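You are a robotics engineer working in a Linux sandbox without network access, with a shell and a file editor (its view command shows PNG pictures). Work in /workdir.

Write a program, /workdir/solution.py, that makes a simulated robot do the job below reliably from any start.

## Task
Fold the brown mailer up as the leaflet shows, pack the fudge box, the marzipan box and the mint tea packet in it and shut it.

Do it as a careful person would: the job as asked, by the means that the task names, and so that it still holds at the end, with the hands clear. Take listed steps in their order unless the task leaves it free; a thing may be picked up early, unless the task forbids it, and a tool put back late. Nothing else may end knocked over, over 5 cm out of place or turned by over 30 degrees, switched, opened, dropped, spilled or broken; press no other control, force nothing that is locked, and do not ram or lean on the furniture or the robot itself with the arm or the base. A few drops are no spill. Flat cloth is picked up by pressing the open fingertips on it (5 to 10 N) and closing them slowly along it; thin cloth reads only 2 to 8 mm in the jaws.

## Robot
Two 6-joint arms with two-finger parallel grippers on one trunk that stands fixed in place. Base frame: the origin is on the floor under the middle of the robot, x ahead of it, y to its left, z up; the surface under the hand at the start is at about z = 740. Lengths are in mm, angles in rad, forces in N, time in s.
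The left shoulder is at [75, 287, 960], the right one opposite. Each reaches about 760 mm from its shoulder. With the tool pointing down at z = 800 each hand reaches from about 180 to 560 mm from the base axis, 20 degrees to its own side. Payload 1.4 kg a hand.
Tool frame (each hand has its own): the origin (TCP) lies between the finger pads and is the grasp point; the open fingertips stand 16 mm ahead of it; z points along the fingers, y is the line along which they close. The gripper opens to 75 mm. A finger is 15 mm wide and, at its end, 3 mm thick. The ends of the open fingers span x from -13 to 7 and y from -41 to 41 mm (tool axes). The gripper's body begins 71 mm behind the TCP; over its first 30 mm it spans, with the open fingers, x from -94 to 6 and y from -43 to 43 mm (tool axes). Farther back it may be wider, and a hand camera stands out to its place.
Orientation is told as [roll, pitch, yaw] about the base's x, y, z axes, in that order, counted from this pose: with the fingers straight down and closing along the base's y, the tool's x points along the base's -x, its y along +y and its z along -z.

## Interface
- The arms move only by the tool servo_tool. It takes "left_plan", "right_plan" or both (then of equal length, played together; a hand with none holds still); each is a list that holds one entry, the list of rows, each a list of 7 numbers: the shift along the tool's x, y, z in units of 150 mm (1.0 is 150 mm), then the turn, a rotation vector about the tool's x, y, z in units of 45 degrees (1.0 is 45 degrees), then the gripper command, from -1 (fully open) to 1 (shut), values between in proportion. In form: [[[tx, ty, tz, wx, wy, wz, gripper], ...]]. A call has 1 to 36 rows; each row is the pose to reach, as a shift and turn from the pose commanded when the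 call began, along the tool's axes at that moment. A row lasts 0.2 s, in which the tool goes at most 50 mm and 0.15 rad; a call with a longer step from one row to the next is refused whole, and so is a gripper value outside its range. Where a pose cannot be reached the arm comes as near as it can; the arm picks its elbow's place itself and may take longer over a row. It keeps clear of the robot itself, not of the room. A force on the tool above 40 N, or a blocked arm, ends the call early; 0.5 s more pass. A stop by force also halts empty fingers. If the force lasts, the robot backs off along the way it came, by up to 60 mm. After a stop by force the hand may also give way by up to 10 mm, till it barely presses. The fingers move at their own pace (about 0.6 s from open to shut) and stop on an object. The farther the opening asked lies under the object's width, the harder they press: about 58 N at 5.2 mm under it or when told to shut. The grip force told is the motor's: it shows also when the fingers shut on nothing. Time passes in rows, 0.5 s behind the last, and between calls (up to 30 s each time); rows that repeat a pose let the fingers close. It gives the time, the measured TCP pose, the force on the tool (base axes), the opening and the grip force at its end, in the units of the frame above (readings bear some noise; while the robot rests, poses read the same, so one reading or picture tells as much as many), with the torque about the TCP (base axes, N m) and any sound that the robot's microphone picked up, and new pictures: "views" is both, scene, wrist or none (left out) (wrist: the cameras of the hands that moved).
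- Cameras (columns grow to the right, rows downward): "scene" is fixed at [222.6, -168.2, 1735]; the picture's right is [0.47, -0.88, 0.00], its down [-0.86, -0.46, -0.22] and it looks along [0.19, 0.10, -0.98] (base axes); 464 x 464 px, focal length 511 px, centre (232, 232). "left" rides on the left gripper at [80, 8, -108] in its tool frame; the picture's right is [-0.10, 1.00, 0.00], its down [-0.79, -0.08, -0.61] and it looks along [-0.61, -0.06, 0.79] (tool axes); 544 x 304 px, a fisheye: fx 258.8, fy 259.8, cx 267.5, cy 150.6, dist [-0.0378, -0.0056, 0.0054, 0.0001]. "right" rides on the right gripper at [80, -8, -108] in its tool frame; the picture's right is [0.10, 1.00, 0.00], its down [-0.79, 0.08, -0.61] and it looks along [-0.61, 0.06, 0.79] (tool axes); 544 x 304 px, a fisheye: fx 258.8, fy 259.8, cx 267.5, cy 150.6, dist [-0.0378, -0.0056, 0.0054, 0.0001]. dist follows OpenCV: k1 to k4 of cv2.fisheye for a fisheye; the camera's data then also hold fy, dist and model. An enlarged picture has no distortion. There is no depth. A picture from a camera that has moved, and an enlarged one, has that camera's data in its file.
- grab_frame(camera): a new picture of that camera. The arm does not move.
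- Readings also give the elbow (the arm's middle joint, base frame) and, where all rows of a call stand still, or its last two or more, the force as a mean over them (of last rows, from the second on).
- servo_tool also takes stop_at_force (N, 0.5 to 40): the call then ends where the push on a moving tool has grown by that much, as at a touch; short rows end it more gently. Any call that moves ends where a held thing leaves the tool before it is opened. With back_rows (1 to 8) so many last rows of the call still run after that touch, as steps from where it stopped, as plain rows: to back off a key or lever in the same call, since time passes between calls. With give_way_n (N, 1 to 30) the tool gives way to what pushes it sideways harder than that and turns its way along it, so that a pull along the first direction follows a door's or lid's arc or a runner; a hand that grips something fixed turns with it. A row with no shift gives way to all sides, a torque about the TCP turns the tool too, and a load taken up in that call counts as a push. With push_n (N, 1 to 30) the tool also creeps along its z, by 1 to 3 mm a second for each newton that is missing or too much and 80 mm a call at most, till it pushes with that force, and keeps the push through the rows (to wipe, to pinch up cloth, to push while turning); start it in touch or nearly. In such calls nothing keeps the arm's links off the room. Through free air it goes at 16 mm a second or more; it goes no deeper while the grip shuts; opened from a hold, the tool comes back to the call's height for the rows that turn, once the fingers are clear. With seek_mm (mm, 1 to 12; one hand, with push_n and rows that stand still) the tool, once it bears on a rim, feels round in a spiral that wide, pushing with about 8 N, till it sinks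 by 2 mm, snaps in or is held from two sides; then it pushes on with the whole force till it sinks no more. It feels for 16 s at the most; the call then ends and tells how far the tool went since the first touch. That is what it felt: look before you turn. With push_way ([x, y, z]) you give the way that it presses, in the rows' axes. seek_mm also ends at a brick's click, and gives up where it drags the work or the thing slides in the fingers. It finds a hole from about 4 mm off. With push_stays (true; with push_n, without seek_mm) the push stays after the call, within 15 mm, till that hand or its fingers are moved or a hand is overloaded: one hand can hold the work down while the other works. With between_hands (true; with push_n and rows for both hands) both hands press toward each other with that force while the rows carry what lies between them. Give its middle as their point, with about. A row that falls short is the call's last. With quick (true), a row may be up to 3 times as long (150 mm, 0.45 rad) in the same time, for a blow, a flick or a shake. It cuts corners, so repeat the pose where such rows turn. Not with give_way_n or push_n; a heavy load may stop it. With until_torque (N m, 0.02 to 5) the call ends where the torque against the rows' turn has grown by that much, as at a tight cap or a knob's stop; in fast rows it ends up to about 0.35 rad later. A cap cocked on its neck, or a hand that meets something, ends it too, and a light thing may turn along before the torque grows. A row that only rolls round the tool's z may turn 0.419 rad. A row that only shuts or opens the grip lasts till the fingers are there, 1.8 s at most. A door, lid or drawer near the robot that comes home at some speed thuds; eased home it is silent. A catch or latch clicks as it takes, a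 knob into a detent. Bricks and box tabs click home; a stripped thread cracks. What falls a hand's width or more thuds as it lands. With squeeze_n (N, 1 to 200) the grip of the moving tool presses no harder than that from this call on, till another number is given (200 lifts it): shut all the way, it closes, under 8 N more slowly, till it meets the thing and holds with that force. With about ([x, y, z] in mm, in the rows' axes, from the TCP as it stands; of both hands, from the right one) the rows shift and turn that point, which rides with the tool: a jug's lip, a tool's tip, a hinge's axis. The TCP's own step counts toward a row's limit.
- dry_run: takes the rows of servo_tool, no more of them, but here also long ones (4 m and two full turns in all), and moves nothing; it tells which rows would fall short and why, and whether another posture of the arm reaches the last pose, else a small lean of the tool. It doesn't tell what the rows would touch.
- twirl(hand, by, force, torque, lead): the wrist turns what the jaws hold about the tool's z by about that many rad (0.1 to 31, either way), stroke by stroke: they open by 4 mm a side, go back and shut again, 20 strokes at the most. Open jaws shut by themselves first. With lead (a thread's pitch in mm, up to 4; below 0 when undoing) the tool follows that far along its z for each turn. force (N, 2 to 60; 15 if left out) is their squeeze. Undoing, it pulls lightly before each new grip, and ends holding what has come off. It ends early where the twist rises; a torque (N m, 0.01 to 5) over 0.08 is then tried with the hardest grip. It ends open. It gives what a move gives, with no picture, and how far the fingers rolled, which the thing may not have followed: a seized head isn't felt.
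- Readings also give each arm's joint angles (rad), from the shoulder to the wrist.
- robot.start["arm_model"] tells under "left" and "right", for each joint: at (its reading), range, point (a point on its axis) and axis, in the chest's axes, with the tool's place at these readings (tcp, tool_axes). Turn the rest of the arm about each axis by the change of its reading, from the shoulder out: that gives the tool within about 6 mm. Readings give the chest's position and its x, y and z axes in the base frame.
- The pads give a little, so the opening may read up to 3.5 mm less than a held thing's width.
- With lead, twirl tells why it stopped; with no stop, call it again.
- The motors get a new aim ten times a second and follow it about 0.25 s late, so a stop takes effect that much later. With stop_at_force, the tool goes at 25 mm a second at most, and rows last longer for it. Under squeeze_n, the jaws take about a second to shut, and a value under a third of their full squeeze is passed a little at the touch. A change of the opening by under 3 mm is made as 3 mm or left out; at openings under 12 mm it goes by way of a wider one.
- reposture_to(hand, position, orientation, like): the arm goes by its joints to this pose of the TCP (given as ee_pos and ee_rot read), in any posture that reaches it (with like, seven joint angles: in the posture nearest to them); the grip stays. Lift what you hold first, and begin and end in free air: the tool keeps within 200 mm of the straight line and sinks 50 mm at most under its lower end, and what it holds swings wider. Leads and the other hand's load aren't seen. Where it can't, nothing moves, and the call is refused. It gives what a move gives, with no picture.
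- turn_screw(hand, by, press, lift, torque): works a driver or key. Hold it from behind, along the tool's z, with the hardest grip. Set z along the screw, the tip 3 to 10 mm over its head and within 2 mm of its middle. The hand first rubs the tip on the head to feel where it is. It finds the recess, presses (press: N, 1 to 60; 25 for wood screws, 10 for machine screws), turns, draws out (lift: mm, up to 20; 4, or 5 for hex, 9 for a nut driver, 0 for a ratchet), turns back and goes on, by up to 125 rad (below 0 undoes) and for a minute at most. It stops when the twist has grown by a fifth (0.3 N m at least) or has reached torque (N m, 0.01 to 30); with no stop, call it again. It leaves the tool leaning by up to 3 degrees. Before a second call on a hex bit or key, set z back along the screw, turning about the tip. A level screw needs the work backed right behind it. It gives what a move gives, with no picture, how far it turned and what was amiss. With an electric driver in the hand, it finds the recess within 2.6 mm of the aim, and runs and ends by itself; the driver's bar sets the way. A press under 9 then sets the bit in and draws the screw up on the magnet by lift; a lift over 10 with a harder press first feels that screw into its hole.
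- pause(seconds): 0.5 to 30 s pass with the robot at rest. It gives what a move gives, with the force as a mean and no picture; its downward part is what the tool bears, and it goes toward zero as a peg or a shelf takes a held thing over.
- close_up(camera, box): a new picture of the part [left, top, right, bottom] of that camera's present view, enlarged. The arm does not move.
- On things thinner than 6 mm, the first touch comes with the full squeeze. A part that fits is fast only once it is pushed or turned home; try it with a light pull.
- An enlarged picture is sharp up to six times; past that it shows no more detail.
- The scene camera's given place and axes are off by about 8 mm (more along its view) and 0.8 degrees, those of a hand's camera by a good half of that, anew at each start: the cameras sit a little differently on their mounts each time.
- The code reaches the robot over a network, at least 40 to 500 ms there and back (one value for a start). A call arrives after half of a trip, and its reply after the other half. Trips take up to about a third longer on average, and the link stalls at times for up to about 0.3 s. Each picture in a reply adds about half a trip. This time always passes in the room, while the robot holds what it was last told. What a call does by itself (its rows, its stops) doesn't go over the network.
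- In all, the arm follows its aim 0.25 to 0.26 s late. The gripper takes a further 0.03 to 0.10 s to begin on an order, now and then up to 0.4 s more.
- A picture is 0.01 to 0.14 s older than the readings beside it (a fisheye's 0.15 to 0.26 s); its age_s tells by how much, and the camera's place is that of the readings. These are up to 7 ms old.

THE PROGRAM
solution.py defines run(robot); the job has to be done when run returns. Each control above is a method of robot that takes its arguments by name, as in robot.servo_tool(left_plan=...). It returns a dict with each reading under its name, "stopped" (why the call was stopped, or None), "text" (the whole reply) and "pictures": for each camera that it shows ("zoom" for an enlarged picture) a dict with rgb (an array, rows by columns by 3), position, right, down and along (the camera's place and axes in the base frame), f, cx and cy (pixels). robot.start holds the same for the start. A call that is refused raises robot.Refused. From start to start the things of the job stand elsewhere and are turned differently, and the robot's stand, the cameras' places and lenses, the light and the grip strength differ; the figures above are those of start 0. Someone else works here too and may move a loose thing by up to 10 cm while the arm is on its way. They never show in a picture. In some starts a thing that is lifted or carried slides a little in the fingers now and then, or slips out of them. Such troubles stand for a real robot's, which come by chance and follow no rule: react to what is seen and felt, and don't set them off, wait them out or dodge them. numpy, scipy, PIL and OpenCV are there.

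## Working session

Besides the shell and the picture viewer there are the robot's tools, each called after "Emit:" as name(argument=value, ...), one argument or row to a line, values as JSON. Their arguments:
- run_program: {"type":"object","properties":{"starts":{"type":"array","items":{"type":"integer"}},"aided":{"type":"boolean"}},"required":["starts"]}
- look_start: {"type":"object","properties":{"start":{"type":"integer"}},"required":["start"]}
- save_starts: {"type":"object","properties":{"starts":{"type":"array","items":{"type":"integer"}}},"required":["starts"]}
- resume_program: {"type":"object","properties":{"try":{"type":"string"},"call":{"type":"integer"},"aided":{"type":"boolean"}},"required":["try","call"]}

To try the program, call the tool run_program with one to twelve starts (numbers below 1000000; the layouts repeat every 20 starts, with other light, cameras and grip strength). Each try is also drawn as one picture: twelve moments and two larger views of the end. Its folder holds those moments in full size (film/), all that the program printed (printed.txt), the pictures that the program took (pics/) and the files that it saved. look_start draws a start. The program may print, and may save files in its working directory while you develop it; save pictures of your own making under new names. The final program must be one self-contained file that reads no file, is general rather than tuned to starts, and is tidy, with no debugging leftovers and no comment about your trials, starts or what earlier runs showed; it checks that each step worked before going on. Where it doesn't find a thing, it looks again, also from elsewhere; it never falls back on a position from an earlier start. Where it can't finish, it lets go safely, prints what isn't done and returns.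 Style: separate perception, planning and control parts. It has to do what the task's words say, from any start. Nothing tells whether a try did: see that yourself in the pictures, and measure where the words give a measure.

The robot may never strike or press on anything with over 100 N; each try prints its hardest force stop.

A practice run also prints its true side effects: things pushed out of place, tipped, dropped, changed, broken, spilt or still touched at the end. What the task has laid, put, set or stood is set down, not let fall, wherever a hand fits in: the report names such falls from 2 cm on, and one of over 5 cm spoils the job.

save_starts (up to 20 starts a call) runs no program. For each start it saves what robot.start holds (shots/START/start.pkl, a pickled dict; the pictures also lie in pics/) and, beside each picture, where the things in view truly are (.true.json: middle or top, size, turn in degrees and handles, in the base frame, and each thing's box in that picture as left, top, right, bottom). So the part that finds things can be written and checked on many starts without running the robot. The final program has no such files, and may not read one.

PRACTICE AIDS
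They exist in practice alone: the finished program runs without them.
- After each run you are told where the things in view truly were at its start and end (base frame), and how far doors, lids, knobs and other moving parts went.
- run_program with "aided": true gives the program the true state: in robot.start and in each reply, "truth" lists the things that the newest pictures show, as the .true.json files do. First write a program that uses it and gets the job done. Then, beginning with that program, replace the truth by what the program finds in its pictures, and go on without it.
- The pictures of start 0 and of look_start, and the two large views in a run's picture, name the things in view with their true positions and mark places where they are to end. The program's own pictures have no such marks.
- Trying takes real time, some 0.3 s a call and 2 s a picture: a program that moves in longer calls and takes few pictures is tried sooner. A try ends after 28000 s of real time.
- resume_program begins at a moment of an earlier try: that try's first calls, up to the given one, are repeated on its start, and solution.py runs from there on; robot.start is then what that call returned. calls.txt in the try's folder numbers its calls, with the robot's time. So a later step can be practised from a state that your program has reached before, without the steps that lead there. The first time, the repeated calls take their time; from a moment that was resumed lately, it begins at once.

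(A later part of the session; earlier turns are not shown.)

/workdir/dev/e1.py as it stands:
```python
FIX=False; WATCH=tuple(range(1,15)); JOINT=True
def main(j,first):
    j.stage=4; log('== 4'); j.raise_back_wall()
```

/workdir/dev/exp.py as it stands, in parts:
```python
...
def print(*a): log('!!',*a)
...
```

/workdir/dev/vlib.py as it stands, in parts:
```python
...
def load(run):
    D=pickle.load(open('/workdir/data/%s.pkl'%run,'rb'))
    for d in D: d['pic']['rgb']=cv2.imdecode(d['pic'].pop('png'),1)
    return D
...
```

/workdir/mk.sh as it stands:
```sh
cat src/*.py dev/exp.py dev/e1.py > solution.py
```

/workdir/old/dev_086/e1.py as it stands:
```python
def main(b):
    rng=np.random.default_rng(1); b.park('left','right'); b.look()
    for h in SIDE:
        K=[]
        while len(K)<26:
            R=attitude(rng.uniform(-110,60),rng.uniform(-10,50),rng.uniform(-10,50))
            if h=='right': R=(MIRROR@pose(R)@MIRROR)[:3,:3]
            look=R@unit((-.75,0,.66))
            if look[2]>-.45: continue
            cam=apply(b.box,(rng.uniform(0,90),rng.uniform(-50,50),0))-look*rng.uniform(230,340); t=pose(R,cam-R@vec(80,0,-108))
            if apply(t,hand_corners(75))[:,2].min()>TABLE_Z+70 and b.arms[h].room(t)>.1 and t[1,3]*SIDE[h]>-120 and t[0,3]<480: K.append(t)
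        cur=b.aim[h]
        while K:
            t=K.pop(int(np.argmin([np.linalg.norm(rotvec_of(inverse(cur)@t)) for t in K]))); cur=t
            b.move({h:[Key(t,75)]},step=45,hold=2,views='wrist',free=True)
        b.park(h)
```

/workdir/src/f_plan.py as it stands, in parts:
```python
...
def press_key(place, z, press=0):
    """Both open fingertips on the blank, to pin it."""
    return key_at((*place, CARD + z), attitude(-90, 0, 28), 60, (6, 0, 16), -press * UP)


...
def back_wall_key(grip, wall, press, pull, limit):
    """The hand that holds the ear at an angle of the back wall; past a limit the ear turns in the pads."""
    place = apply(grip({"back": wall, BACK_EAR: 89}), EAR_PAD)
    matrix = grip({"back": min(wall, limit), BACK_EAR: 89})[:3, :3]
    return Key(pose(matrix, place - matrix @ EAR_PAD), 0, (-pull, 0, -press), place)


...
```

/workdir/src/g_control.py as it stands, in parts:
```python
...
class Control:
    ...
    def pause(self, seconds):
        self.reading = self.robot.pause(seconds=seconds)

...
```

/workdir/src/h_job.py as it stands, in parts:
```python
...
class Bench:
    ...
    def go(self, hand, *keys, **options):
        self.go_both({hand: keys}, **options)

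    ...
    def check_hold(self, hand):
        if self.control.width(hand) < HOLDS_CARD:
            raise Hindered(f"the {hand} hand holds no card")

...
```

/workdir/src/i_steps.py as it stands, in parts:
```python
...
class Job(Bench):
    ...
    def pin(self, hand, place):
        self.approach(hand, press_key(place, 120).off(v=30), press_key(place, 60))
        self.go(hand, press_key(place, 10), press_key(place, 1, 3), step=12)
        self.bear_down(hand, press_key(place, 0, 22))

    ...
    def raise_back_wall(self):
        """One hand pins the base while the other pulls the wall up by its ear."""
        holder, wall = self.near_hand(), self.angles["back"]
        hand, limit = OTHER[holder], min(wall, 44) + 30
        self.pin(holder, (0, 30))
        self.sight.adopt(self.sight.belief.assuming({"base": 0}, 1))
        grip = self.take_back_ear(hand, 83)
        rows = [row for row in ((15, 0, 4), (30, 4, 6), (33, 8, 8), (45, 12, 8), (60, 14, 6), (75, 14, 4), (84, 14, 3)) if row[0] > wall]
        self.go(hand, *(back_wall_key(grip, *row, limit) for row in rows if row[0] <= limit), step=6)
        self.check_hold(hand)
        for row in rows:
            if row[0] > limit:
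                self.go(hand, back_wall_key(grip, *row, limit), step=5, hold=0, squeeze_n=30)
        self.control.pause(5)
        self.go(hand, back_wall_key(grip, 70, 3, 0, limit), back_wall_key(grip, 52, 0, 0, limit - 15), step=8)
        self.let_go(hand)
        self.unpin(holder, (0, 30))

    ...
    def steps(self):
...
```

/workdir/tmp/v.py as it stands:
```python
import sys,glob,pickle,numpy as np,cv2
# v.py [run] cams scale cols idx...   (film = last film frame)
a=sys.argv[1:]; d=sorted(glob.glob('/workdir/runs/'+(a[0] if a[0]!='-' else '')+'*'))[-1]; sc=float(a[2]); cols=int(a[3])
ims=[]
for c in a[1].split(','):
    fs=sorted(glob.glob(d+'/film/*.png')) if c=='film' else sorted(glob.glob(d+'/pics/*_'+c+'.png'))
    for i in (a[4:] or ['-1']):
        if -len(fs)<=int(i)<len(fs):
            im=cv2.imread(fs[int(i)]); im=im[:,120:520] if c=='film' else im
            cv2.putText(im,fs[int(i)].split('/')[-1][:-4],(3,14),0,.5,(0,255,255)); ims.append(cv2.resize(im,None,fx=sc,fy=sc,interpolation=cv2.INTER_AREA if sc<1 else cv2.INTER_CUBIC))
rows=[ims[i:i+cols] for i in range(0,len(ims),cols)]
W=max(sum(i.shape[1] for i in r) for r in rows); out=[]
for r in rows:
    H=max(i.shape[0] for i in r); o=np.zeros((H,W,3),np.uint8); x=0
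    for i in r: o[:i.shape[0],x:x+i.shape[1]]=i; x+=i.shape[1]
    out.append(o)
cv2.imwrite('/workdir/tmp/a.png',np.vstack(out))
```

Emit:
resume_program(
  try="097_start3",
  call=70,
  aided=true,
)

```text
start 3: the program ran to its end; ended at 225 s after 18 calls; force stops 0; side effects: none; picture: runs/104_start3/film.png
truly, at the start (base frame, mm): brown mailer middle [354.0, 169.0, 741.0], turned -89.0 degrees; fudge box middle [527.0, 356.0, 749.0], turned -118.0 degrees; brown mailer inside top [358.0, 169.0, 743.0], turned -89.0 degrees; marzipan box middle [283.0, -158.0, 749.0], turned 78.0 degrees; mint tea packet middle [540.0, -65.0, 749.0], turned 156.0 degrees; brown mailer left front ear middle [262.0, 283.0, 741.0], turned to -0.0 degrees (shut 90.0, open 0.0); brown mailer left outer wall middle [351.0, 294.0, 741.0], turned to -0.0 degrees (shut 90.0, open 0.0); brown mailer left wall top middle [350.0, 329.0, 741.0], turned to 0.0 degrees (shut 90.0, open 0.0); brown mailer right inner wall middle [359.0, -25.0, 741.0], turned to 0.0 degrees (shut 90.0, open 0.0); brown mailer right front ear middle [268.0, 50.0, 741.0], turned to -0.0 degrees (shut 90.0, open 0.0); brown mailer front wall middle [264.0, 167.0, 741.0], turned to 0.0 degrees (shut 90.0, open 0.0); brown mailer right wall top middle [358.0, 9.0, 741.0], turned to 0.0 degrees (shut 90.0, open 0.0); brown mailer left inner wall middle [349.0, 363.0, 741.0], turned to 0.0 degrees (shut 90.0, open 0.0); brown mailer right outer wall middle [357.0, 44.0, 741.0], turned to -0.0 degrees (shut 90.0, open 0.0); brown mailer left back ear middle [440.0, 287.0, 741.0], turned to 0.0 degrees (shut 90.0, open 0.0); brown mailer back wall middle [445.0, 171.0, 741.0],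 turned to -0.0 degrees (shut 90.0, open 0.0)
truly, at the end (base frame, mm): brown mailer middle [347.0, 121.0, 742.0], turned -89.0 degrees; fudge box middle [528.0, 354.0, 749.0], turned -179.0 degrees; brown mailer inside top [351.0, 121.0, 743.0], turned -89.0 degrees; marzipan box middle [283.0, -158.0, 749.0], turned 78.0 degrees; mint tea packet middle [532.0, -91.0, 749.0], turned -180.0 degrees; brown mailer right back ear middle [429.0, 32.0, 775.0], turned to 89.2 degrees (shut 90.0, open 0.0); brown mailer left back ear middle [426.0, 212.0, 775.0], turned to 89.9 degrees (shut 90.0, open 0.0); brown mailer left outer wall middle [345.0, 246.0, 742.0], turned to 0.0 degrees (shut 90.0, open 0.0); brown mailer back wall middle [436.0, 123.0, 750.0], turned to 15.7 degrees (shut 90.0, open 0.0); brown mailer front wall middle [256.0, 120.0, 742.0], turned to 0.1 degrees (shut 90.0, open 0.0); brown mailer right outer wall middle [349.0, -4.0, 742.0], turned to 0.1 degrees (shut 90.0, open 0.0); brown mailer left front ear middle [256.0, 236.0, 742.0], turned to 0.0 degrees (shut 90.0, open 0.0); brown mailer left wall top middle [344.0, 281.0, 742.0], turned to -0.0 degrees (shut 90.0, open 0.0); brown mailer right wall top middle [349.0, -39.0, 742.0], turned to -0.0 degrees (shut 90.0, open 0.0); brown mailer right inner wall middle [350.0, -73.0, 742.0], turned to -0.0 degrees (shut 90.0, open 0.0); brown mailer right lid wing middle [524.0, 19.0, 774.0], turned to 0.1 degrees (shut 90.0, open 0.0)
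truly, parts that move: brown mailer left front ear turns from 90 (shut) to 0 (open) degrees: -0 at the start, -0 to -0 on the way, 0 at the end; brown mailer left outer wall turns from 90 (shut) to 0 (open) degrees: -0 at the start, -0 to -0 on the way, 0 at the end; brown mailer left wall top turns from 90 (shut) to 0 (open) degrees: 0 at the start, 0 to 0 on the way, -0 at the end; brown mailer right inner wall turns from 90 (shut) to 0 (open) degrees: 0 at the start, 0 to 0 on the way, -0 at the end; brown mailer right front ear turns from 90 (shut) to 0 (open) degrees: -0 at the start, -0 to -0 on the way, 0 at the end; brown mailer front wall turns from 90 (shut) to 0 (open) degrees: 0 at the start, 0 to 0.1 on the way, 0.1 at the end; brown mailer right wall top turns from 90 (shut) to 0 (open) degrees: 0 at the start, 0 to 0 on the way, -0 at the end; brown mailer left inner wall turns from 90 (shut) to 0 (open) degrees: 0 at the start, 0 to 0 on the way, -0 at the end
```

```bash
cd /workdir; ./lg "" 150 4-4 | head -50
```

```text
--- 104_start3
resume 0.6 097_start3/sta stage 3
== 4
71 L[-1 24 66] F[0 1 4] w60 M[347 121]1
 want [0 25 66] room 0.60 lean 1/1
 glance sh0.97/60 [-1 1 0] d[-2 -1]-0.1
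72 L[-5 27 7] F[-5 4 18] w60
 want [0 25 7] room 0.57 lean -1/0
73 L[-8 29 5] F[-2 2 27] w60
 want [0 25 9] room 0.53 lean -0/0
74 L[-6 28 6] F[-4 3 22] w60
 want [0 25 9] room 0.53 lean -1/0
75 R[76 -92 82] F[-3 -3 -1] w39
 want [79 -92 82] room 0.05 lean 2/-0
 glance sh0.98/58 [0 -3 0] d[-3 2]0.2
76 R[81 -89 34] F[-9 -7 1] w30
 want [79 -91 32] room 0.02 lean 0/-0
77 R[81 -89 34] F[-5 -6 1] w2
 want [79 -91 32] room 0.02 lean 0/-0
78 R[69 -89 38] F[8 4 5] w2 back=14
 want [71 -89 38] room 0.23 lean 14/15
79 R[57 -91 38] F[6 2 8] w2 back=30
 want [62 -89 40] room 0.35 lean 29/30
80 R[55 -91 37] F[5 0 10] w2
 want [59 -89 40] room 0.30 lean 29/30
81 R[53 -91 37] F[10 1 11] w2 back=32
 want [48 -89 39] room 0.23 lean 31/30
82 R[49 -92 35] F[10 1 13] w2 Rbe=91 back=35
 want [36 -89 34] room 0.18 lean 33/30
83 R[47 -92 34] F[9 -1 18] w2 back=37
 want [26 -89 26] room 0.15 lean 36/30
84 R[46 -92 33] F[6 -3 24] w2
 want [21 -89 20] room 0.14 lean 37/30
85
86 R[63 -89 39] F[0 -7 -3] w2 back=22
 want [40 -89 37] room 0.31 lean 21/15
87 R[39 -87 101] F[1 0 -3] w34 Rbe=89 back=16
 want [38 -89 105] room 0.31 lean 21/21
88 L[1 34 54] F[1 0 -3] w60
 want [0 35 56] room 0.59 lean 1/1
END stage 4 cpu 0 calls 18 {'Lfe': 0, 'Lout': 0, 'Ltop': 0, 'Rin': 0, 'Rfe': 0, 'front': 0, 'Rtop': 0, 'Lin': 0, 'Rout': 0, 'Lbe': 90, 'back': 16, 'Rb
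```

```bash
cd /workdir; python3 - <<'Q'
p='src/i_steps.py'; s=open(p).read()
s=s.replace("((15, 0, 4), (30, 4, 6), (33, 8, 8), (45, 12, 8), (60, 14, 6), (75, 14, 4), (84, 14, 3))","((15, 0, 4), (30, 4, 7), (36, 10, 11), (46, 10, 13), (58, 10, 12), (70, 10, 10), (82, 10, 6))")
s=s.replace("step=5, hold=0, squeeze_n=30)","step=5, hold=3, squeeze_n=24, push_n=10)")
s=s.replace("self.go(hand, press_key(place, 10), press_key(place, 1, 3), step=12)","self.go(hand, press_key(place, 10), press_key(place, 3, 3), step=12)")
open(p,'w').write(s)
Q
sh mk.sh
```

```text
(no output)
```

Emit:
resume_program(
  try="097_start3",
  call=70,
  aided=true,
)

```text
start 3: the program ran to its end; ended at 230 s after 18 calls; force stops 0; side effects: none; picture: runs/105_start3/film.png
truly, at the start (base frame, mm): brown mailer middle [354.0, 169.0, 741.0], turned -89.0 degrees; fudge box middle [527.0, 356.0, 749.0], turned -118.0 degrees; brown mailer inside top [358.0, 169.0, 743.0], turned -89.0 degrees; marzipan box middle [283.0, -158.0, 749.0], turned 78.0 degrees; mint tea packet middle [540.0, -65.0, 749.0], turned 156.0 degrees; brown mailer left front ear middle [262.0, 283.0, 741.0], turned to -0.0 degrees (shut 90.0, open 0.0); brown mailer left outer wall middle [351.0, 294.0, 741.0], turned to -0.0 degrees (shut 90.0, open 0.0); brown mailer left wall top middle [350.0, 329.0, 741.0], turned to 0.0 degrees (shut 90.0, open 0.0); brown mailer right inner wall middle [359.0, -25.0, 741.0], turned to 0.0 degrees (shut 90.0, open 0.0); brown mailer right front ear middle [268.0, 50.0, 741.0], turned to -0.0 degrees (shut 90.0, open 0.0); brown mailer front wall middle [264.0, 167.0, 741.0], turned to 0.0 degrees (shut 90.0, open 0.0); brown mailer right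 wall top middle [358.0, 9.0, 741.0], turned to 0.0 degrees (shut 90.0, open 0.0); brown mailer left inner wall middle [349.0, 363.0, 741.0], turned to 0.0 degrees (shut 90.0, open 0.0); brown mailer right outer wall middle [357.0, 44.0, 741.0], turned to -0.0 degrees (shut 90.0, open 0.0); brown mailer left back ear middle [440.0, 287.0, 741.0], turned to 0.0 degrees (shut 90.0, open 0.0); brown mailer back wall middle [445.0, 171.0, 741.0], turned to -0.0 degrees (shut 90.0, open 0.0)
truly, at the end (base frame, mm): brown mailer middle [347.0, 121.0, 741.0], turned -89.0 degrees; fudge box middle [528.0, 354.0, 749.0], turned -179.0 degrees; brown mailer inside top [351.0, 121.0, 743.0], turned -89.0 degrees; marzipan box middle [283.0, -158.0, 749.0], turned 78.0 degrees; mint tea packet middle [532.0, -91.0, 749.0], turned -180.0 degrees; brown mailer left back ear middle [412.0, 213.0, 781.0], turned to 89.9 degrees (shut 90.0, open 0.0); brown mailer right back ear middle [415.0, 32.0, 781.0], turned to 88.6 degrees (shut 90.0, open 0.0); brown mailer back wall middle [431.0, 123.0, 761.0], turned to 37.7 degrees (shut 90.0, open 0.0); brown mailer left outer wall middle [345.0, 246.0, 742.0], turned to 0.0 degrees (shut 90.0, open 0.0); brown mailer right outer wall middle [349.0, -4.0, 742.0], turned to 0.0 degrees (shut 90.0, open 0.0); brown mailer front wall middle [257.0, 120.0, 742.0], turned to 0.1 degrees (shut 90.0, open 0.0); brown mailer right wall top middle [350.0, -38.0, 742.0], turned to -0.0 degrees (shut 90.0, open 0.0); brown mailer left wall top middle [344.0, 281.0, 742.0], turned to -0.0 degrees (shut 90.0, open 0.0); brown mailer left front ear middle [256.0, 236.0, 742.0], turned to 0.0 degrees (shut 90.0, open 0.0); brown mailer right lid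 wing middle [504.0, 19.0, 815.0], turned to 0.1 degrees (shut 90.0, open 0.0); brown mailer right inner wall middle [350.0, -73.0, 742.0], turned to -0.0 degrees (shut 90.0, open 0.0)
truly, parts that move: brown mailer left front ear turns from 90 (shut) to 0 (open) degrees: -0 at the start, -0 to -0 on the way, 0 at the end; brown mailer left outer wall turns from 90 (shut) to 0 (open) degrees: -0 at the start, -0 to -0 on the way, 0 at the end; brown mailer left wall top turns from 90 (shut) to 0 (open) degrees: 0 at the start, 0 to 0 on the way, -0 at the end; brown mailer right inner wall turns from 90 (shut) to 0 (open) degrees: 0 at the start, 0 to 0 on the way, -0 at the end; brown mailer right front ear turns from 90 (shut) to 0 (open) degrees: -0 at the start, -0 to -0 on the way, 0 at the end; brown mailer front wall turns from 90 (shut) to 0 (open) degrees: 0 at the start, 0 to 0.1 on the way, 0.1 at the end; brown mailer right wall top turns from 90 (shut) to 0 (open) degrees: 0 at the start, 0 to 0 on the way, -0 at the end; brown mailer left inner wall turns from 90 (shut) to 0 (open) degrees: 0 at the start, 0 to 0 on the way, -0 at the end
```

```bash
cd /workdir; ./lg "" 150 4-4 | tail -n +4 | head -50
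```

```text
71 L[-1 24 66] F[0 1 4] w60 M[347 121]1
 want [0 25 66] room 0.60 lean 1/1
 glance sh0.97/60 [-1 1 0] d[-2 -1]-0.1
72 L[-5 27 8] F[-4 3 12] w60
 want [0 25 9] room 0.57 lean -1/0
73 L[-7 29 4] F[-5 3 27] w60
 want [0 25 9] room 0.53 lean -1/0
74 L[-6 28 6] F[-3 2 22] w60
 want [0 25 9] room 0.53 lean -1/0
75 R[77 -92 82] F[0 0 -1] w36
 want [79 -92 82] room 0.05 lean 2/-0
 glance sh0.76/44 [-5 -6 0] d[1 4]0.5
76 R[78 -91 35] F[-10 -6 0] w30
 want [79 -91 32] room 0.05 lean 2/-0
77 R[79 -93 34] F[4 1 3] w2
 want [79 -91 32] room 0.05 lean 2/-0
78 R[67 -92 39] F[8 3 5] w2 back=15
 want [69 -92 38] room 0.27 lean 16/17
79 R[55 -93 40] F[5 0 12] w2 back=29
 want [60 -92 40] room 0.33 lean 31/32
80 R[52 -95 38] F[10 1 10] w2
 want [54 -92 39] room 0.24 lean 32/32
81 R[46 -95 37] F[9 0 12] w2 back=35
 want [46 -92 37] room 0.18 lean 32/32
82 R[31 -95 33] F[7 2 11] w3 back=52
 want [36 -92 33] room 0.14 lean 32/32
83 R[18 -96 25] F[5 0 10] w2 back=71
 want [28 -92 27] room 0.12 lean 30/32
84 R[13 -95 19] F[3 -1 11] w2 back=79
 want [21 -92 19] room 0.13 lean 30/32
85
86 R[33 -94 35] F[-7 -7 -7] w2 back=56
 want [38 -92 35] room 0.35 lean 16/17
87 R[13 -94 103] F[1 0 -4] w34 back=38
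 want [13 -96 102] room 0.34 lean 16/16
88 L[1 34 55] F[0 -1 -2] w60
 want [0 35 56] room 0.60 lean 1/1
END stage 4 cpu 0 calls 18 {'Lfe': 0, 'Lout': 0, 'Ltop': 0, 'Rin': 0, 'Rfe': 0, 'front': 0, 'Rtop': 0, 'Lin': 0, 'Rout': 0, 'Lbe': 90, 'back': 38, 'Rb
```

```bash
cd /workdir; cat src/e_sight.py; ls runs/105_start3/pics | grep right.png | head -3; python3 tmp/v.py 105 right 1 1 0 
```

```text
# ---------------------------------------------------------------- perception: the items

def block_outline(frame, size, view):
    """The outline of a block that stands on a frame's origin, in a camera's axes."""
    eye = inverse(frame)[:3, 3] - UP * size[2] / 2
    places, directions = [np.zeros((0, 3))], [np.zeros((0, 3))]
    for a, b, c in ((0, 1, 2), (1, 2, 0), (2, 0, 1)):
        for sign_a, sign_b in ((1, 1), (1, -1), (-1, 1), (-1, -1)):
            if (eye[a] * sign_a > size[a] / 2) != (eye[b] * sign_b > size[b] / 2):
                ends = np.zeros((2, 3))
                ends[:, a], ends[:, b], ends[:, c] = sign_a, sign_b, (-1, 1)
                points, along = polyline((ends + UP) * size / 2, 3)
                places.append(points)
                directions.append(along)
    points = apply(frame, np.vstack(places))
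    outward, extent = across(points, np.vstack(directions) @ frame[:3, :3].T)
    outward *= np.sign(((points - apply(frame, UP * size[2] / 2)) * outward).sum(1))[:, None]
    shown = view.shows(view.pixels(points))
    return Outline(points[shown], outward[shown], rigid_slopes(points, outward, frame)[shown], 6 * extent[shown])


def item_blobs(name, view, camera, floor):
    """Rough poses of the patches that have an item's colour and no more than about its size."""
    length, width, height = ITEMS[name]
    mask = cv2.morphologyEx((view.items[name] > 0.5).astype(np.uint8), cv2.MORPH_CLOSE, np.ones((5, 5), np.uint8))
    for contour in cv2.findContours(mask, cv2.RETR_EXTERNAL, cv2.CHAIN_APPROX_NONE)[0]:
        rays = view.rays(contour[:, 0].astype(float)) @ camera[:3, :3].T
        if len(rays) < 30 or rays[:, 2].max() > -0.25:
            continue
        spots = (camera[:3, 3] + rays * (floor + 0.6 * height - camera[2, 3]) / rays[:, 2:])[:, :2].astype(np.float32)
        centre, sides, yaw = cv2.minAreaRect(spots)
        if 0.3 * length * width < cv2.contourArea(spots) and max(sides) < length + 35 and min(sides) < width + 35:
            for quarter in (0, 90):
                yield shift(*centre, floor) @ turn(UP, yaw + quarter)


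def find_item(name, view, camera, floor=TABLE_Z):
    """The pose of an item in a view and how well it fits; None if it does not show clearly."""
    closed = cv2.morphologyEx(view.items[name], cv2.MORPH_CLOSE, np.ones((7, 7), np.uint8))
    looks = Looks(view, closed, view.dark * (1 - closed), [view.red, view.yellow])
    found = []
    for guess in item_blobs(name, view, camera, floor):
        place = inverse(camera) @ guess
        fit = Fit([looks], lambda x: [block_outline(place @ twist(x), ITEMS[name], view)],
                  np.diag(vec(8, 8, 1, 0.2, 0.2, 12) ** 2))
        if fit.share > 0.6 and np.diag(fit.covariance)[[0, 1, 5]].max() < 6:
            found.append((fit.share, guess @ twist(fit.x * (1, 1, 0, 0, 0, 1))))
    return max(found, key=lambda pair: pair[0], default=None)


# ---------------------------------------------------------------- perception: what is believed

ARM_DOUBT = vec(1.5, 1.5, 1.5, 2.2, 2.2, 2.5, 0.4, 0.4, 0.7, 0.5, 5, 8, 5)
ARM_SAG = vec(0, 0, 0, 0, 0, 0, 0, 0, 0.8, 1.4, 0, 0, 0)
PICTURE_DOUBT = vec(0.8, 0.8, 0.5, 0.25, 0.25, 0.25)
ARM_STATE = {"left": np.s_[0:13], "right": np.s_[13:26]}
BOX_STATE, ANGLE_STATE = np.s_[26:32], np.s_[32:49]
STATES = 49
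GOOD_SHARE, SURE_SHARE = 0.7, 0.85


class ArmError:
    """How a hand truly lies off its reading: joint offsets, joints that sag under its weight, and a shift."""

    def __init__(self, arm, hand):
        self.arm, self.values = arm, ARM_SAG
        self.middle = self.joint_slopes(pose(FINGERS_DOWN, (360, 80 * SIDE[hand], 800)))[:3]

    def joint_slopes(self, t):
        """The tool's twist about its TCP for each joint parameter."""
        _, points, axes = self.arm.forward(self.arm.solve(t)[0])
        levers = np.cross(axes, apply(t, (-20, 0, -110)) - points) @ -UP / 100
        turns = np.hstack([np.eye(6), np.diag(levers)[:, 1:5]])
        return np.vstack([np.radians(np.cross(axes, t[:3, 3] - points)).T, axes.T]) @ turns

    def slopes(self, t):
        slopes = self.joint_slopes(t)
        slopes[:3] -= self.middle
        return np.hstack([slopes, np.eye(6, 3)])

    def true_pose(self, read):
        return twist(self.slopes(read) @ self.values, read[:3, 3]) @ read

    def read_pose(self, true):
        read = true
        for _ in range(2):
            read = read @ inverse(self.true_pose(read)) @ true
        return read


class Shot:
    """A hand's picture, with the pose that the hand read and its camera's place on it."""

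    def __init__(self, hand, view, read, mount, error):
        self.hand, self.view, self.read, self.mount = hand, view, read, mount
        self.slopes = error.slopes(read)
        self.looks = Looks(view, view.card, view.cover, [view.red, view.yellow])

    def camera(self, errors, noise=0.0):
        return twist(self.slopes @ errors[ARM_STATE[self.hand]] + noise, self.read[:3, 3]) @ self.read @ self.mount


class Belief:
    """The arms' errors, the mailer's place and its crease angles, with their covariance."""

    def __init__(self, errors, box, angles, covariance):
        self.errors, self.box, self.angles, self.covariance = errors, box, angles, covariance
        self.share = self.support = self.against = self.score = 0.0

    @staticmethod
    def at_start(box):
        doubts = np.r_[ARM_DOUBT, ARM_DOUBT, 1, 1, 0.3, 0.15, 0.15, 1, np.full(len(NAMES), 0.2)]
        return Belief(np.r_[ARM_SAG, ARM_SAG], box, dict.fromkeys(NAMES, 0.0), np.diag(doubts ** 2))

    def assuming(self, angles=(), doubt=8.0, box=None, slide=0.0):
        """The belief after a change: some creases at new angles, and the mailer moved, give or take a slide."""
        added = np.zeros(STATES)
        added[BOX_STATE] = vec(1, 1, 0, 0, 0, 0.4) * slide
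        added[ANGLE_STATE] = [doubt * (name in angles and (name != "base" or angles[name] > 0)) for name in NAMES]
        return Belief(self.errors, self.box if box is None else box, {**self.angles, **dict(angles)},
                      self.covariance + np.diag(added ** 2))

    def knowing(self, angles):
        """The belief with some creases at angles that are beyond doubt."""
        free = np.ones(STATES)
        free[ANGLE_STATE] = [name not in angles for name in NAMES]
        covariance = self.covariance * np.outer(free, free) + np.diag(1 - free) * 0.2
        return Belief(self.errors, self.box, {**self.angles, **angles}, covariance)

    def rocked(self):
        """The belief that the mailer has rocked from its base onto its back wall, or the other way."""
        return self.assuming({"base": 0 if self.angles["base"] > 5 else self.angles["back"], "back": self.angles["back"]})

    def doubt(self, crease):
        return np.sqrt(np.diag(self.covariance)[ANGLE_STATE][NAMES.index(crease)])

    def overlap(self, shots):
        """A function that tells, for a pose of the mailer, how well its silhouette covers the card in the pictures."""
        polygons = Shape(np.eye(4), [self.angles[name] for name in NAMES]).polygons()
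        cameras = [(shot.view, inverse(shot.camera(self.errors))) for shot in shots]
        return lambda box: sum(view.card_within([apply(eye @ box, p) for p in polygons]) for view, eye in cameras)

    def searched(self, shots, step=48.0):
        """The belief with the mailer slid, in ever smaller steps, to where its silhouette fits best."""
        overlap = self.overlap(shots)
        best = overlap(self.box), self.box
        while step > 2:
            moves = [shift(s * step * way) for way in (X, Y) for s in (1, -1)] + [turn(UP, s * step / 3) for s in (1, -1)]
            tried = max(((overlap(best[1] @ move), best[1] @ move) for move in moves), key=lambda pair: pair[0])
            best, step = (tried, step) if tried[0] > best[0] else (best, step / 2)
        return self.assuming(box=best[1], slide=8)

    def fitted(self, shots):
        """The belief refined by pictures; its share and score tell how well they agree with it."""
        angles = np.array([self.angles[name] for name in NAMES])
        noises = [np.s_[STATES + 6 * k:STATES + 6 * k + 6] for k in range(len(shots))]

        def outline(x, shot, noise):
            eye = inverse(shot.camera(self.errors + x[:BOX_STATE.start], x[noise]))
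            found = Shape(eye @ self.box @ twist(x[BOX_STATE]), angles + x[ANGLE_STATE]).outline(shot.view)
            by_hand = -rigid_slopes(found.points, found.outward, eye @ shift(shot.read[:3, 3]))
            slopes = np.zeros((len(by_hand), len(x)))
            slopes[:, BOX_STATE.start:STATES], slopes[:, noise] = found.slopes, by_hand
            slopes[:, ARM_STATE[shot.hand]] = by_hand @ shot.slopes
            found.slopes = slopes
            return found

        prior = np.diag(np.r_[np.zeros(STATES), np.tile(PICTURE_DOUBT, len(shots)) ** 2])
        prior[:STATES, :STATES] = self.covariance
        fit = Fit([shot.looks for shot in shots], lambda x: [outline(x, *pair) for pair in zip(shots, noises)], prior)
        after = Belief(self.errors + fit.x[:BOX_STATE.start], self.box @ twist(fit.x[BOX_STATE]),
                       dict(zip(NAMES, angles + fit.x[ANGLE_STATE])), fit.covariance[:STATES, :STATES])
        after.share, after.support, after.against, after.fit = fit.share, fit.support, fit.against, fit
        after.score = fit.support - fit.against + after.overlap(shots)(after.box) / 8
        return after


class Sight:
    """Keeps the belief up to date from the hands' pictures."""

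    def __init__(self, errors):
        self.errors, self.belief, self.items = errors, None, {}
        self.casts, self.mounts = {hand: [] for hand in SIDE}, {hand: [] for hand in SIDE}

    def learn_camera(self, hand, picture, read, width):
        """Notes a camera's colour cast and its place on the hand."""
        cast = colour_cast(picture["rgb"])
        self.casts[hand] += [] if cast is None else [cast]
        mount = find_mount(self.view(hand, picture), read, width)
        self.mounts[hand] += [] if mount is None else [mount]

    def view(self, hand, picture):
        return View(picture, np.median(self.casts[hand] or [(0, 0)], axis=0))

    def shot(self, hand, picture, read):
        view = self.view(hand, picture)
        mounts = self.mounts[hand] or [inverse(read) @ view.pose]
        mount = pose(Rotation.from_matrix([m[:3, :3] for m in mounts]).mean().as_matrix(), np.median(mounts, axis=0)[:3, 3])
        return Shot(hand, view, read, mount, self.errors[hand])

    def adopt(self, belief):
        self.belief = belief
        for hand, error in self.errors.items():
            error.values = belief.errors[ARM_STATE[hand]]

    def find_blank(self, shots):
        """Looks for the flat blank anywhere before the robot; tells whether it was found."""
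        guesses = [Belief.at_start(on_table(360, 0, yaw)).searched(shots, 96) for yaw in (-40, 0, 40)]
        best = max((guess.assuming(slide=15).fitted(shots) for guess in guesses), key=lambda belief: belief.score)
        if best.share > GOOD_SHARE and best.support > 40:
            self.adopt(best)
        return self.belief is best

    def refine(self, shots, prior):
        """Adopts the fit of a belief to pictures if they agree with it, and returns the fit."""
        fitted = prior.fitted(shots)
        if fitted.share > GOOD_SHARE:
            self.adopt(fitted)
        return fitted

    def ranked(self, shots, priors):
        """The fits of rival beliefs, the best first; the mailer is sought farther off if none fits well."""
        fits = [prior.fitted(shots) for prior in priors]
        if max(fit.share for fit in fits) < SURE_SHARE:
            priors = priors + [prior.rocked() for prior in priors if 10 < prior.angles["back"] < 70]
            fits += [prior.searched(shots).fitted(shots) for prior in priors]
        return sorted(fits, key=lambda fit: -fit.score)

    def spot_items(self, shots, names, floor=TABLE_Z):
        """Notes where the named items show in the pictures; tells whether all of them did."""
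        complete = True
        for name in names:
            found = [find_item(name, shot.view, shot.camera(self.belief.errors), floor) for shot in shots]
            if any(found):
                self.items[name] = max(filter(None, found), key=lambda pair: pair[0])[1]
            complete &= any(found)
        return complete

    def span_in_tray(self, name, shot):
        """How far across the tray an item reaches that lies in it; None if it is not seen to lie there."""
        eye = inverse(self.belief.box) @ shot.camera(self.belief.errors)
        mask = cv2.morphologyEx((shot.view.items[name] > 0.5).astype(np.uint8), cv2.MORPH_OPEN, np.ones((3, 3), np.uint8))
        rays = shot.view.rays(np.argwhere(mask)[:, ::-1].astype(float)) @ eye[:3, :3].T
        spots = eye[:3, 3] + rays * (CARD + ITEMS[name][2] - eye[2, 3]) / rays[:, 2:]
        inside, about = ((abs(spots[:, :2]) < (BASE_U + margin, BASE_V + margin)).all(1) for margin in (0, 40))
        if inside.sum() > max(300, 0.9 * about.sum()):
            return tuple(np.percentile(spots[inside, 1], (1, 99)))
        return None
097_right.png
103_right.png
104_right.png
```

```bash
cd /workdir; cat src/d_vision.py
```

```text
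# ---------------------------------------------------------------- perception: pictures

CARD_TINT = vec(0.24, 0.37)
GRIPPER_IN_PICTURE = np.s_[280:300, 200:340]
COARSE = 4


def ramp(values, zero, one):
    return np.clip((values - zero) / (one - zero), 0, 1)


def tints(rgb):
    """Log ratios red to green and green to blue, and the log brightness."""
    logs = np.log(cv2.GaussianBlur(rgb.astype(np.float32), (0, 0), 0.7) + 4)
    return logs[..., 0] - logs[..., 1], logs[..., 1] - logs[..., 2], logs.max(2)


def colour_cast(rgb):
    """How far the card in a picture is off its usual tint; None if little card shows."""
    red, yellow, light = tints(rgb)
    card = (red > 0.13) & (red < 0.42) & (yellow > 0.27) & (yellow < 0.65) & (light > np.log(90))
    return vec(np.median(red[card]), np.median(yellow[card])) - CARD_TINT if card.mean() > 0.03 else None


class View:
    """A hand's picture, its camera, and how much each pixel looks like card, like a hand or like an item."""

    def __init__(self, picture, cast):
        axes = np.column_stack([picture["right"], picture["down"], picture["along"]])
        self.pose = pose(Rotation.from_matrix(axes).as_matrix(), picture["position"])
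        self.focal, self.centre = vec(picture["f"], picture["fy"]), vec(picture["cx"], picture["cy"])
        self.angles = np.linspace(0, 1.45, 300)
        self.radii = self.angles * np.polyval([*picture["dist"][::-1], 1], self.angles ** 2)
        self.rgb = picture["rgb"]
        red, yellow, self.light = tints(self.rgb)
        self.red, self.yellow = red, yellow = red - float(cast[0]), yellow - float(cast[1])
        brown, off_brown = 0.53 * red + 0.85 * yellow, 0.85 * red - 0.53 * yellow
        over_hand = self.light - float(np.median(self.light[GRIPPER_IN_PICTURE]))
        self.card = ramp(brown - 0.14 * ramp(over_hand, 0.7, 0.2), 0.27, 0.38) * ramp(abs(off_brown + 0.01), 0.17, 0.08)
        self.items = {"fudge box": ramp(yellow, 0.7, 0.9) * ramp(off_brown, -0.12, -0.22) * ramp(red, -0.1, 0),
                      "marzipan box": ramp(red, 0.35, 0.55) * ramp(off_brown, 0.17, 0.3),
                      "mint tea packet": ramp(0.7 * yellow - 0.7 * red, 0.42, 0.58) * ramp(red, -0.15, -0.27)}
        coloured = np.maximum.reduce(list(self.items.values()))
        self.dark = ramp(over_hand + 0.35 * ramp(off_brown, -0.08, -0.16), 0.85, 0.65) * (1 - np.maximum(self.card, coloured))
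        self.cover = np.maximum(self.dark, coloured)
        self.size = vec(*self.light.shape[::-1])
        self.evidence = cv2.resize(self.card - np.clip(1 - self.card - self.cover, 0, 1), None, fx=1 / COARSE,
                                   fy=1 / COARSE, interpolation=cv2.INTER_AREA)

    def pixels(self, points):
        """Where points, given in the camera's axes, show."""
        aside = np.hypot(points[:, 0], points[:, 1]) + 1e-9
        radius = np.interp(np.arctan2(aside, points[:, 2]), self.angles, self.radii)
        return self.centre + self.focal * points[:, :2] * (radius / aside)[:, None]

    def rays(self, pixels):
        """The directions, in the camera's axes, in which pixels look."""
        flat = (pixels - self.centre) / self.focal
        radius = np.hypot(flat[:, 0], flat[:, 1]) + 1e-9
        angle = np.interp(radius, self.radii, self.angles)
        return np.column_stack([flat * (np.sin(angle) / radius)[:, None], np.cos(angle)])

    def shows(self, pixels):
        in_circle = np.hypot(*((pixels - self.centre) / self.focal).T) < 1.02
        return in_circle & (pixels > 2).all(1) & (pixels < self.size - 3).all(1)

    def profiles(self, layer, pixels, normals, steps):
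        """A layer's values along each normal, averaged a little across it."""
        along = pixels[:, None] + normals[:, None] * steps[:, None]
        sideways = (normals[:, ::-1] * (1.5, -1.5))[:, None]
        return np.mean([cv2.remap(layer, (along + k * sideways).astype(np.float32), None, cv2.INTER_LINEAR,
                                  borderMode=cv2.BORDER_REPLICATE) for k in (-1, 0, 1)], axis=0)

    def card_within(self, polygons):
        """How much more card than ground shows within polygons, given in the camera's axes."""
        mask = np.zeros(self.evidence.shape, np.uint8)
        corners = ((self.pixels(np.vstack(polygons)) + 0.5) / COARSE - 0.5) * 16
        for polygon in np.split(corners.astype(np.int32), np.cumsum([len(p) for p in polygons])[:-1]):
            cv2.fillPoly(mask, [polygon], 1, shift=4)
        return float((mask * self.evidence).sum())


# ---------------------------------------------------------------- perception: fitting outlines to pictures

def twist(x, about=(0, 0, 0)):
    """The motion of a shift x[:3] and a turn x[3:] about a point."""
    matrix = rotation(np.radians(x[3:6]))
    return pose(matrix, x[:3] + about - matrix @ about)


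def rigid_slopes(points, outward, frame):
    """How far points go outward for each unit of a twist in a frame's own axes."""
    matrix = frame[:3, :3]
    return np.hstack([outward @ matrix, np.radians(np.cross(points - frame[:3, 3], outward) @ matrix)])


class Outline:
    """Points of a model's outline in a camera's axes, and how they go outward with each parameter."""

    def __init__(self, points, outward, slopes, lengths, before_itself=None):
        self.points, self.outward, self.slopes, self.lengths = points, outward, slopes, lengths
        self.before_itself = np.zeros(len(points), bool) if before_itself is None else before_itself


class Looks:
    """What tells a thing in a view: its own pixels, those that may hide it, and the layers that change at its edge."""

    def __init__(self, view, own, cover, layers):
        self.view, self.own, self.cover, self.layers = view, own, cover, layers

    def edges(self, pixels, normals, before_itself, spreads):
        """The likeliest offset of the edge along each normal, its clearness (0 to 1), and whether it is covered."""
        reach = int(min(45, 3 * spreads.max() + 3))
        steps = np.arange(-reach - 7.0, reach + 8)
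        own, cover, light = (self.view.profiles(layer, pixels, normals, steps)
                             for layer in (self.own, self.cover, self.view.light))

        def mean(values, first, last):
            return sum(values[:, 7 + k:8 + k + 2 * reach] for k in range(first, last + 1)) / (last + 1 - first)

        ground = np.clip(1 - own - cover, 0, 1)
        to_ground = (0.5 * (mean(ground, 1, 1) - mean(ground, -1, -1) + mean(ground, 1, 3) - mean(ground, -3, -1))
                     * ramp(mean(own, -7, -2), 0.15, 0.6))
        to_itself = (np.tanh(abs(mean(light, 1, 2) - mean(light, -2, -1)) / 0.25)
                     * ramp(mean(own, -7, -1), 0.3, 0.7) * ramp(mean(own, 2, 6), 0.5, 0.9))
        strength = np.where(before_itself[:, None], to_itself, to_ground)
        offsets = steps[7:-7]
        peaks = (strength >= np.roll(strength, 1, 1)) & (strength >= np.roll(strength, -1, 1))
        best = (peaks * strength / (1 + (offsets / (1.5 * spreads[:, None])) ** 2)).argmax(1)
        found = offsets[best] + ~before_itself * self.halfway(pixels + normals * offsets[best][:, None], normals)
        covered = np.maximum(mean(cover, -6, -3), mean(cover, 2, 5))[:, reach] > 0.5
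        return found, ramp(strength[np.arange(len(best)), best], 0.15, 0.6), covered

    def halfway(self, pixels, normals):
        """How far along each normal the colour is half way from the inner to the outer one."""
        colours = np.dstack([self.view.profiles(layer, pixels, normals, np.arange(-5.0, 6)) for layer in self.layers])
        inner = colours[:, :3].mean(1)
        change = colours[:, -3:].mean(1) - inner
        part = np.einsum("nkc,nc->nk", colours[:, 2:-2] - inner[:, None], change)
        return np.clip(3.5 - np.clip(part / ((change ** 2).sum(1)[:, None] + 1e-4), 0, 1).sum(1), -1.5, 1.5)

    def match(self, outline, prior):
        """Pairs an outline with edges. For each point: offset, spread, clearness, worth, whether seen, and slopes."""
        pixels = self.view.pixels(outline.points)
        normals = (self.view.pixels(outline.points + 0.1 * outline.outward) - pixels) * 10
        scale = np.linalg.norm(normals, axis=1)
        slopes = outline.slopes * scale[:, None]
        spreads = np.hypot(np.sqrt(((slopes @ prior) * slopes).sum(1)), 1 + 0.3 * scale)
        offsets, clear, covered = self.edges(pixels, normals / scale[:, None], outline.before_itself, spreads)
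        worth = np.minimum(1, scale * outline.lengths / 10) * np.where(outline.before_itself, 0.4, 1)
        return offsets, spreads, clear, worth, ~covered, slopes


class Fit:
    """The parameters that lay a model's outlines on the edges in pictures, near a Gaussian prior about zero."""

    def __init__(self, all_looks, model, prior, rounds=8):
        firmness = np.linalg.inv(prior)
        self.x, self.covariance, self.share, self.support, self.against = np.zeros(len(prior)), prior, 0.0, 0.0, 0.0
        for index in range(rounds):
            self.outlines = model(self.x)
            matches = [looks.match(outline, prior * 0.27 ** index)
                       for looks, outline in zip(all_looks, self.outlines) if len(outline.points)]
            if not matches:
                return
            offsets, spreads, clear, worth, seen, slopes = (np.concatenate(values) for values in zip(*matches))
            step = np.zeros(len(prior))
            for _ in range(3):
                weights = worth * clear / (1 + ((offsets - slopes @ step) / spreads) ** 2) ** 2 / (1.5 * spreads) ** 2
                normal = slopes.T * weights @ slopes + firmness
                step = np.linalg.solve(normal, slopes.T * weights @ offsets - firmness @ self.x)
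            self.x = self.x + step
        self.covariance = np.linalg.inv(normal)
        self.worth, self.agrees = worth * seen, (clear > 0.3) & (abs(offsets - slopes @ step) < 1.5 * spreads)
        self.support, self.against = self.worth @ self.agrees, self.worth @ ~self.agrees
        self.share = self.support / (self.support + self.against + 1)


def polyline(corners, spacing):
    """Points along a line through corners, and its direction at each."""
    points, directions = [], []
    for a, b in zip(corners, corners[1:]):
        count = max(1, round(np.linalg.norm(b - a) / spacing))
        points += [a + (b - a) * (k + 0.5) / count for k in range(count)]
        directions += [unit(b - a)] * count
    return np.array(points), np.array(directions)


def across(points, directions):
    """Unit vectors at right angles to lines and to the rays that see them, and how unshortened the lines show."""
    normals = np.cross(directions, points / np.linalg.norm(points, axis=1)[:, None])
    extent = np.linalg.norm(normals, axis=1) + 1e-9
    return normals / extent[:, None], extent


FINGER_OUTLINE = np.array([(6, 18.5, -36), (6, 14.8, -27), (6, 10.3, -17), (6, 6, -3), (6, 2.9, 16.3), (6, 0, 16.2),
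                           (-5.5, 0, 16), (-21.8, 0, -4.5), (-34, 0, -25)])


def find_mount(view, tool, width):
    """Where the camera truly sits in the tool's axes, told by the outline of the open fingers; None if unclear."""
    nominal = inverse(view.pose) @ tool
    sides = [(s, *polyline((FINGER_OUTLINE + width / 2 * Y) * (1, s, 1), 1.5)) for s in (1, -1)]
    places = np.vstack([points for _, points, _ in sides])
    directions = np.vstack([s * along for s, _, along in sides])

    def model(x):
        frame = nominal @ twist(x)
        points = apply(frame, places)
        outward, extent = across(points, directions @ frame[:3, :3].T)
        return [Outline(points, -outward, rigid_slopes(points, -outward, frame), 4 * extent)]

    fit = Fit([Looks(view, view.dark, 0 * view.dark, [view.light])], model, np.diag(vec(5, 5, 5, 0.4, 0.4, 0.4) ** 2), 9)
    return inverse(nominal @ twist(fit.x)) if fit.share > 0.92 else None


# ---------------------------------------------------------------- perception: how the mailer looks

def panel_rim():
    """Points along the panels' rims: panel, place, direction, and whether the rim is a crease there."""
    rim = []
    for index, (name, panel) in enumerate(PANELS.items()):
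        hinges = [p for n, p in PANELS.items() if p.parent and name in (n, p.parent)]
        corners = [vec(*corner, CARD / 2) for corner in (*panel.outline, panel.outline[0])]
        for point, direction in zip(*polyline(corners, 5)):
            crease = any(abs((point - p.crease) @ p.outward) + abs(direction @ p.outward) < 0.1 for p in hinges)
            rim.append((index, *point, *direction, crease))
    rim = np.array(rim)
    return rim[:, 0].astype(int), rim[:, 1:4], rim[:, 4:7], rim[:, 7] > 0


def panel_faces():
    """The planes that bound each panel, outward normal first."""
    faces = []
    for panel in PANELS.values():
        hull = cv2.convexHull(panel.outline.astype(np.float32))[:, 0].astype(float)
        normals = [unit((b[1] - a[1], a[0] - b[0], 0)) for a, b in zip(hull, np.roll(hull, -1, 0))]
        faces.append(np.array([(0, 0, 1, -CARD), (0, 0, -1, 0)] + [(*n, -n[:2] @ a) for n, a in zip(normals, hull)]))
    return faces


def lineage(name):
    return [name] + lineage(PANELS[name].parent) if name else []


RIM_PANEL, RIM_PLACE, RIM_DIRECTION, RIM_IS_CREASE = panel_rim()
FACES = panel_faces()
FIRST_FACE = np.cumsum([0] + [len(faces) for faces in FACES[:-1]])
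MOVED_BY = np.array([[crease in lineage(name) for crease in NAMES] for name in NAMES])


class Shape:
    """The mailer at some crease angles, in the axes of a camera."""

    def __init__(self, place, angles):
        self.place, frames = place, {None: place}
        for (name, panel), angle in zip(PANELS.items(), angles):
            frames[name] = frames[panel.parent] @ turn(panel.axis, angle, panel.crease)
        self.frames = np.array([frames[name] for name in NAMES])
        self.rim = np.einsum("nij,nj->ni", self.frames[RIM_PANEL, :3, :3], RIM_PLACE) + self.frames[RIM_PANEL, :3, 3]

    def polygons(self):
        return [self.rim[RIM_PANEL == index][::2] for index in range(len(NAMES))]

    def depths(self, points):
        """How far the ray towards each point goes to each panel; infinite where it misses."""
        faces = np.vstack([faces @ inverse(frame) for faces, frame in zip(FACES, self.frames)]).astype(np.float32)
        slope = faces[:, :3] @ (points.T / np.linalg.norm(points, axis=1)).astype(np.float32) + np.float32(1e-9)
        reach = -faces[:, 3:] / slope
        enter = np.maximum.reduceat(np.where(slope < 0, reach, 0), FIRST_FACE)
        leave = np.minimum.reduceat(np.where(slope > 0, reach, np.inf), FIRST_FACE)
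        return np.where(enter < leave, enter, np.inf)

    def outline(self, view):
        """Where card ends in the picture; the parameters are the place's twist and the crease angles."""
        matrices, ranges = self.frames[RIM_PANEL, :3, :3], np.linalg.norm(self.rim, axis=1)
        along = np.einsum("nij,nj->ni", matrices, RIM_DIRECTION)
        outward, extent = across(self.rim, along)
        outward *= np.sign((outward * np.cross(along, matrices[:, :, 2])).sum(1))[:, None]
        half = np.where(RIM_IS_CREASE, 1, abs((outward * matrices[:, :, 2]).sum(1))) * CARD / 2
        shown = np.flatnonzero(view.shows(view.pixels(self.rim)) & (extent > 0.3) & (ranges > 30))
        rim = self.rim + outward * half[:, None]
        beside = rim + outward * (1.0 + ranges / 200)[:, None]
        behind, before = np.split(self.depths(np.vstack([beside[shown], self.rim[shown]])) - np.tile(ranges[shown], 2), 2, 1)
        before[RIM_PANEL[shown], np.arange(len(shown))] = np.inf
        clear = (before.min(0) > -5) & (behind.min(0) > 9)
        rim, outward, panels, extent = (values[shown[clear]] for values in (rim, outward, RIM_PANEL, extent))
        pivots = np.array([apply(frame, panel.crease) for frame, panel in zip(self.frames, PANELS.values())])
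        axes = np.array([frame[:3, :3] @ panel.axis for frame, panel in zip(self.frames, PANELS.values())])
        swings = np.einsum("nkj,kj->nk", np.cross(rim[:, None] - pivots, outward[:, None]), axes)
        slopes = np.hstack([rigid_slopes(rim, outward, self.place), np.radians(swings) * MOVED_BY[panels]])
        return Outline(rim, outward, slopes, 5 * extent, np.isfinite(behind.min(0)[clear]))
```

View /workdir/tmp/a.png

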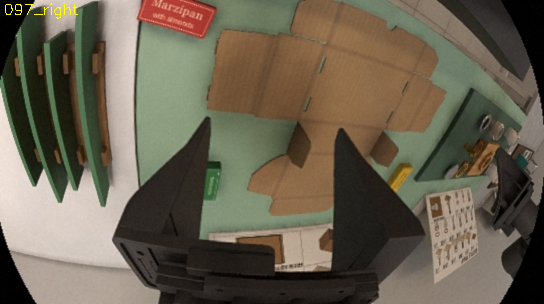

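```bash
cd /workdir; python3 - <<'Q'
import cv2,json,numpy as np
a=[cv2.imread('runs/%s_start3/pics/103_right.png'%r) for r in ('104','105')]
cv2.imwrite('tmp/a.png',np.vstack(a))
for r in ('104','105'): d=json.load(open('runs/%s_start3/pics/103_right.json'%r)); print({k:d[k] for k in ('position','along','right','age_s') if k in d})
Q
grep -n "^7[4-6] " runs/105_start3/calls.txt runs/104_start3/calls.txt | cut -c1-150
```

```text
{'position': [339.1, 15.6, 945.7], 'along': [0.6264, 0.0961, -0.7735], 'right': [-0.0794, 0.9951, 0.0594], 'age_s': 0.211}
{'position': [339.3, 15.7, 945.0], 'along': [0.6287, 0.0967, -0.7716], 'right': [-0.0804, 0.995, 0.0592], 'age_s': 0.223}
runs/105_start3/calls.txt:74:74 198.0 s servo_tool
runs/105_start3/calls.txt:75:75 200.8 s servo_tool
runs/105_start3/calls.txt:76:76 202.5 s servo_tool
runs/104_start3/calls.txt:74:74 197.7 s servo_tool
runs/104_start3/calls.txt:75:75 200.3 s servo_tool
runs/104_start3/calls.txt:76:76 202.0 s servo_tool
```

View /workdir/tmp/a.png

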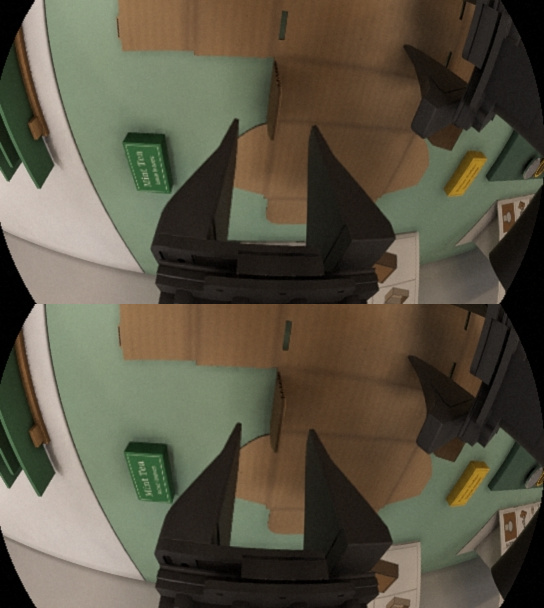

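```bash
cd /workdir; python3 - <<'Q'
p='src/i_steps.py'; s=open(p).read()
old=s[s.index('        rows = [row for row in ((15, 0, 4)'):s.index('        self.go(hand, back_wall_key(grip, 70, 3')]
new='''        turning = [back_wall_key(grip, *row, limit) for row in ((wall + 15, 0, 4), (limit, 4, 7))]
        self.go(hand, *turning, step=6)
        self.check_hold(hand)
        pulls = [(angle, pull) for angle, pull in ((36, 13), (46, 15), (58, 14), (70, 12), (84, 9)) if angle > limit]
        self.go(hand, *(back_wall_key(grip, angle, 10, pull, limit) for angle, pull in pulls), step=4, hold=6,
                squeeze_n=26, push_n=10)
        self.control.pause(5)
'''
s=s.replace(old,new)
open(p,'w').write(s)
open('dev/e1.py','w').write('''FIX=False; WATCH=tuple(range(1,15))
def main(j,first): steps(j,first)
''')
Q
sh mk.sh
```

```text
(no output)
```

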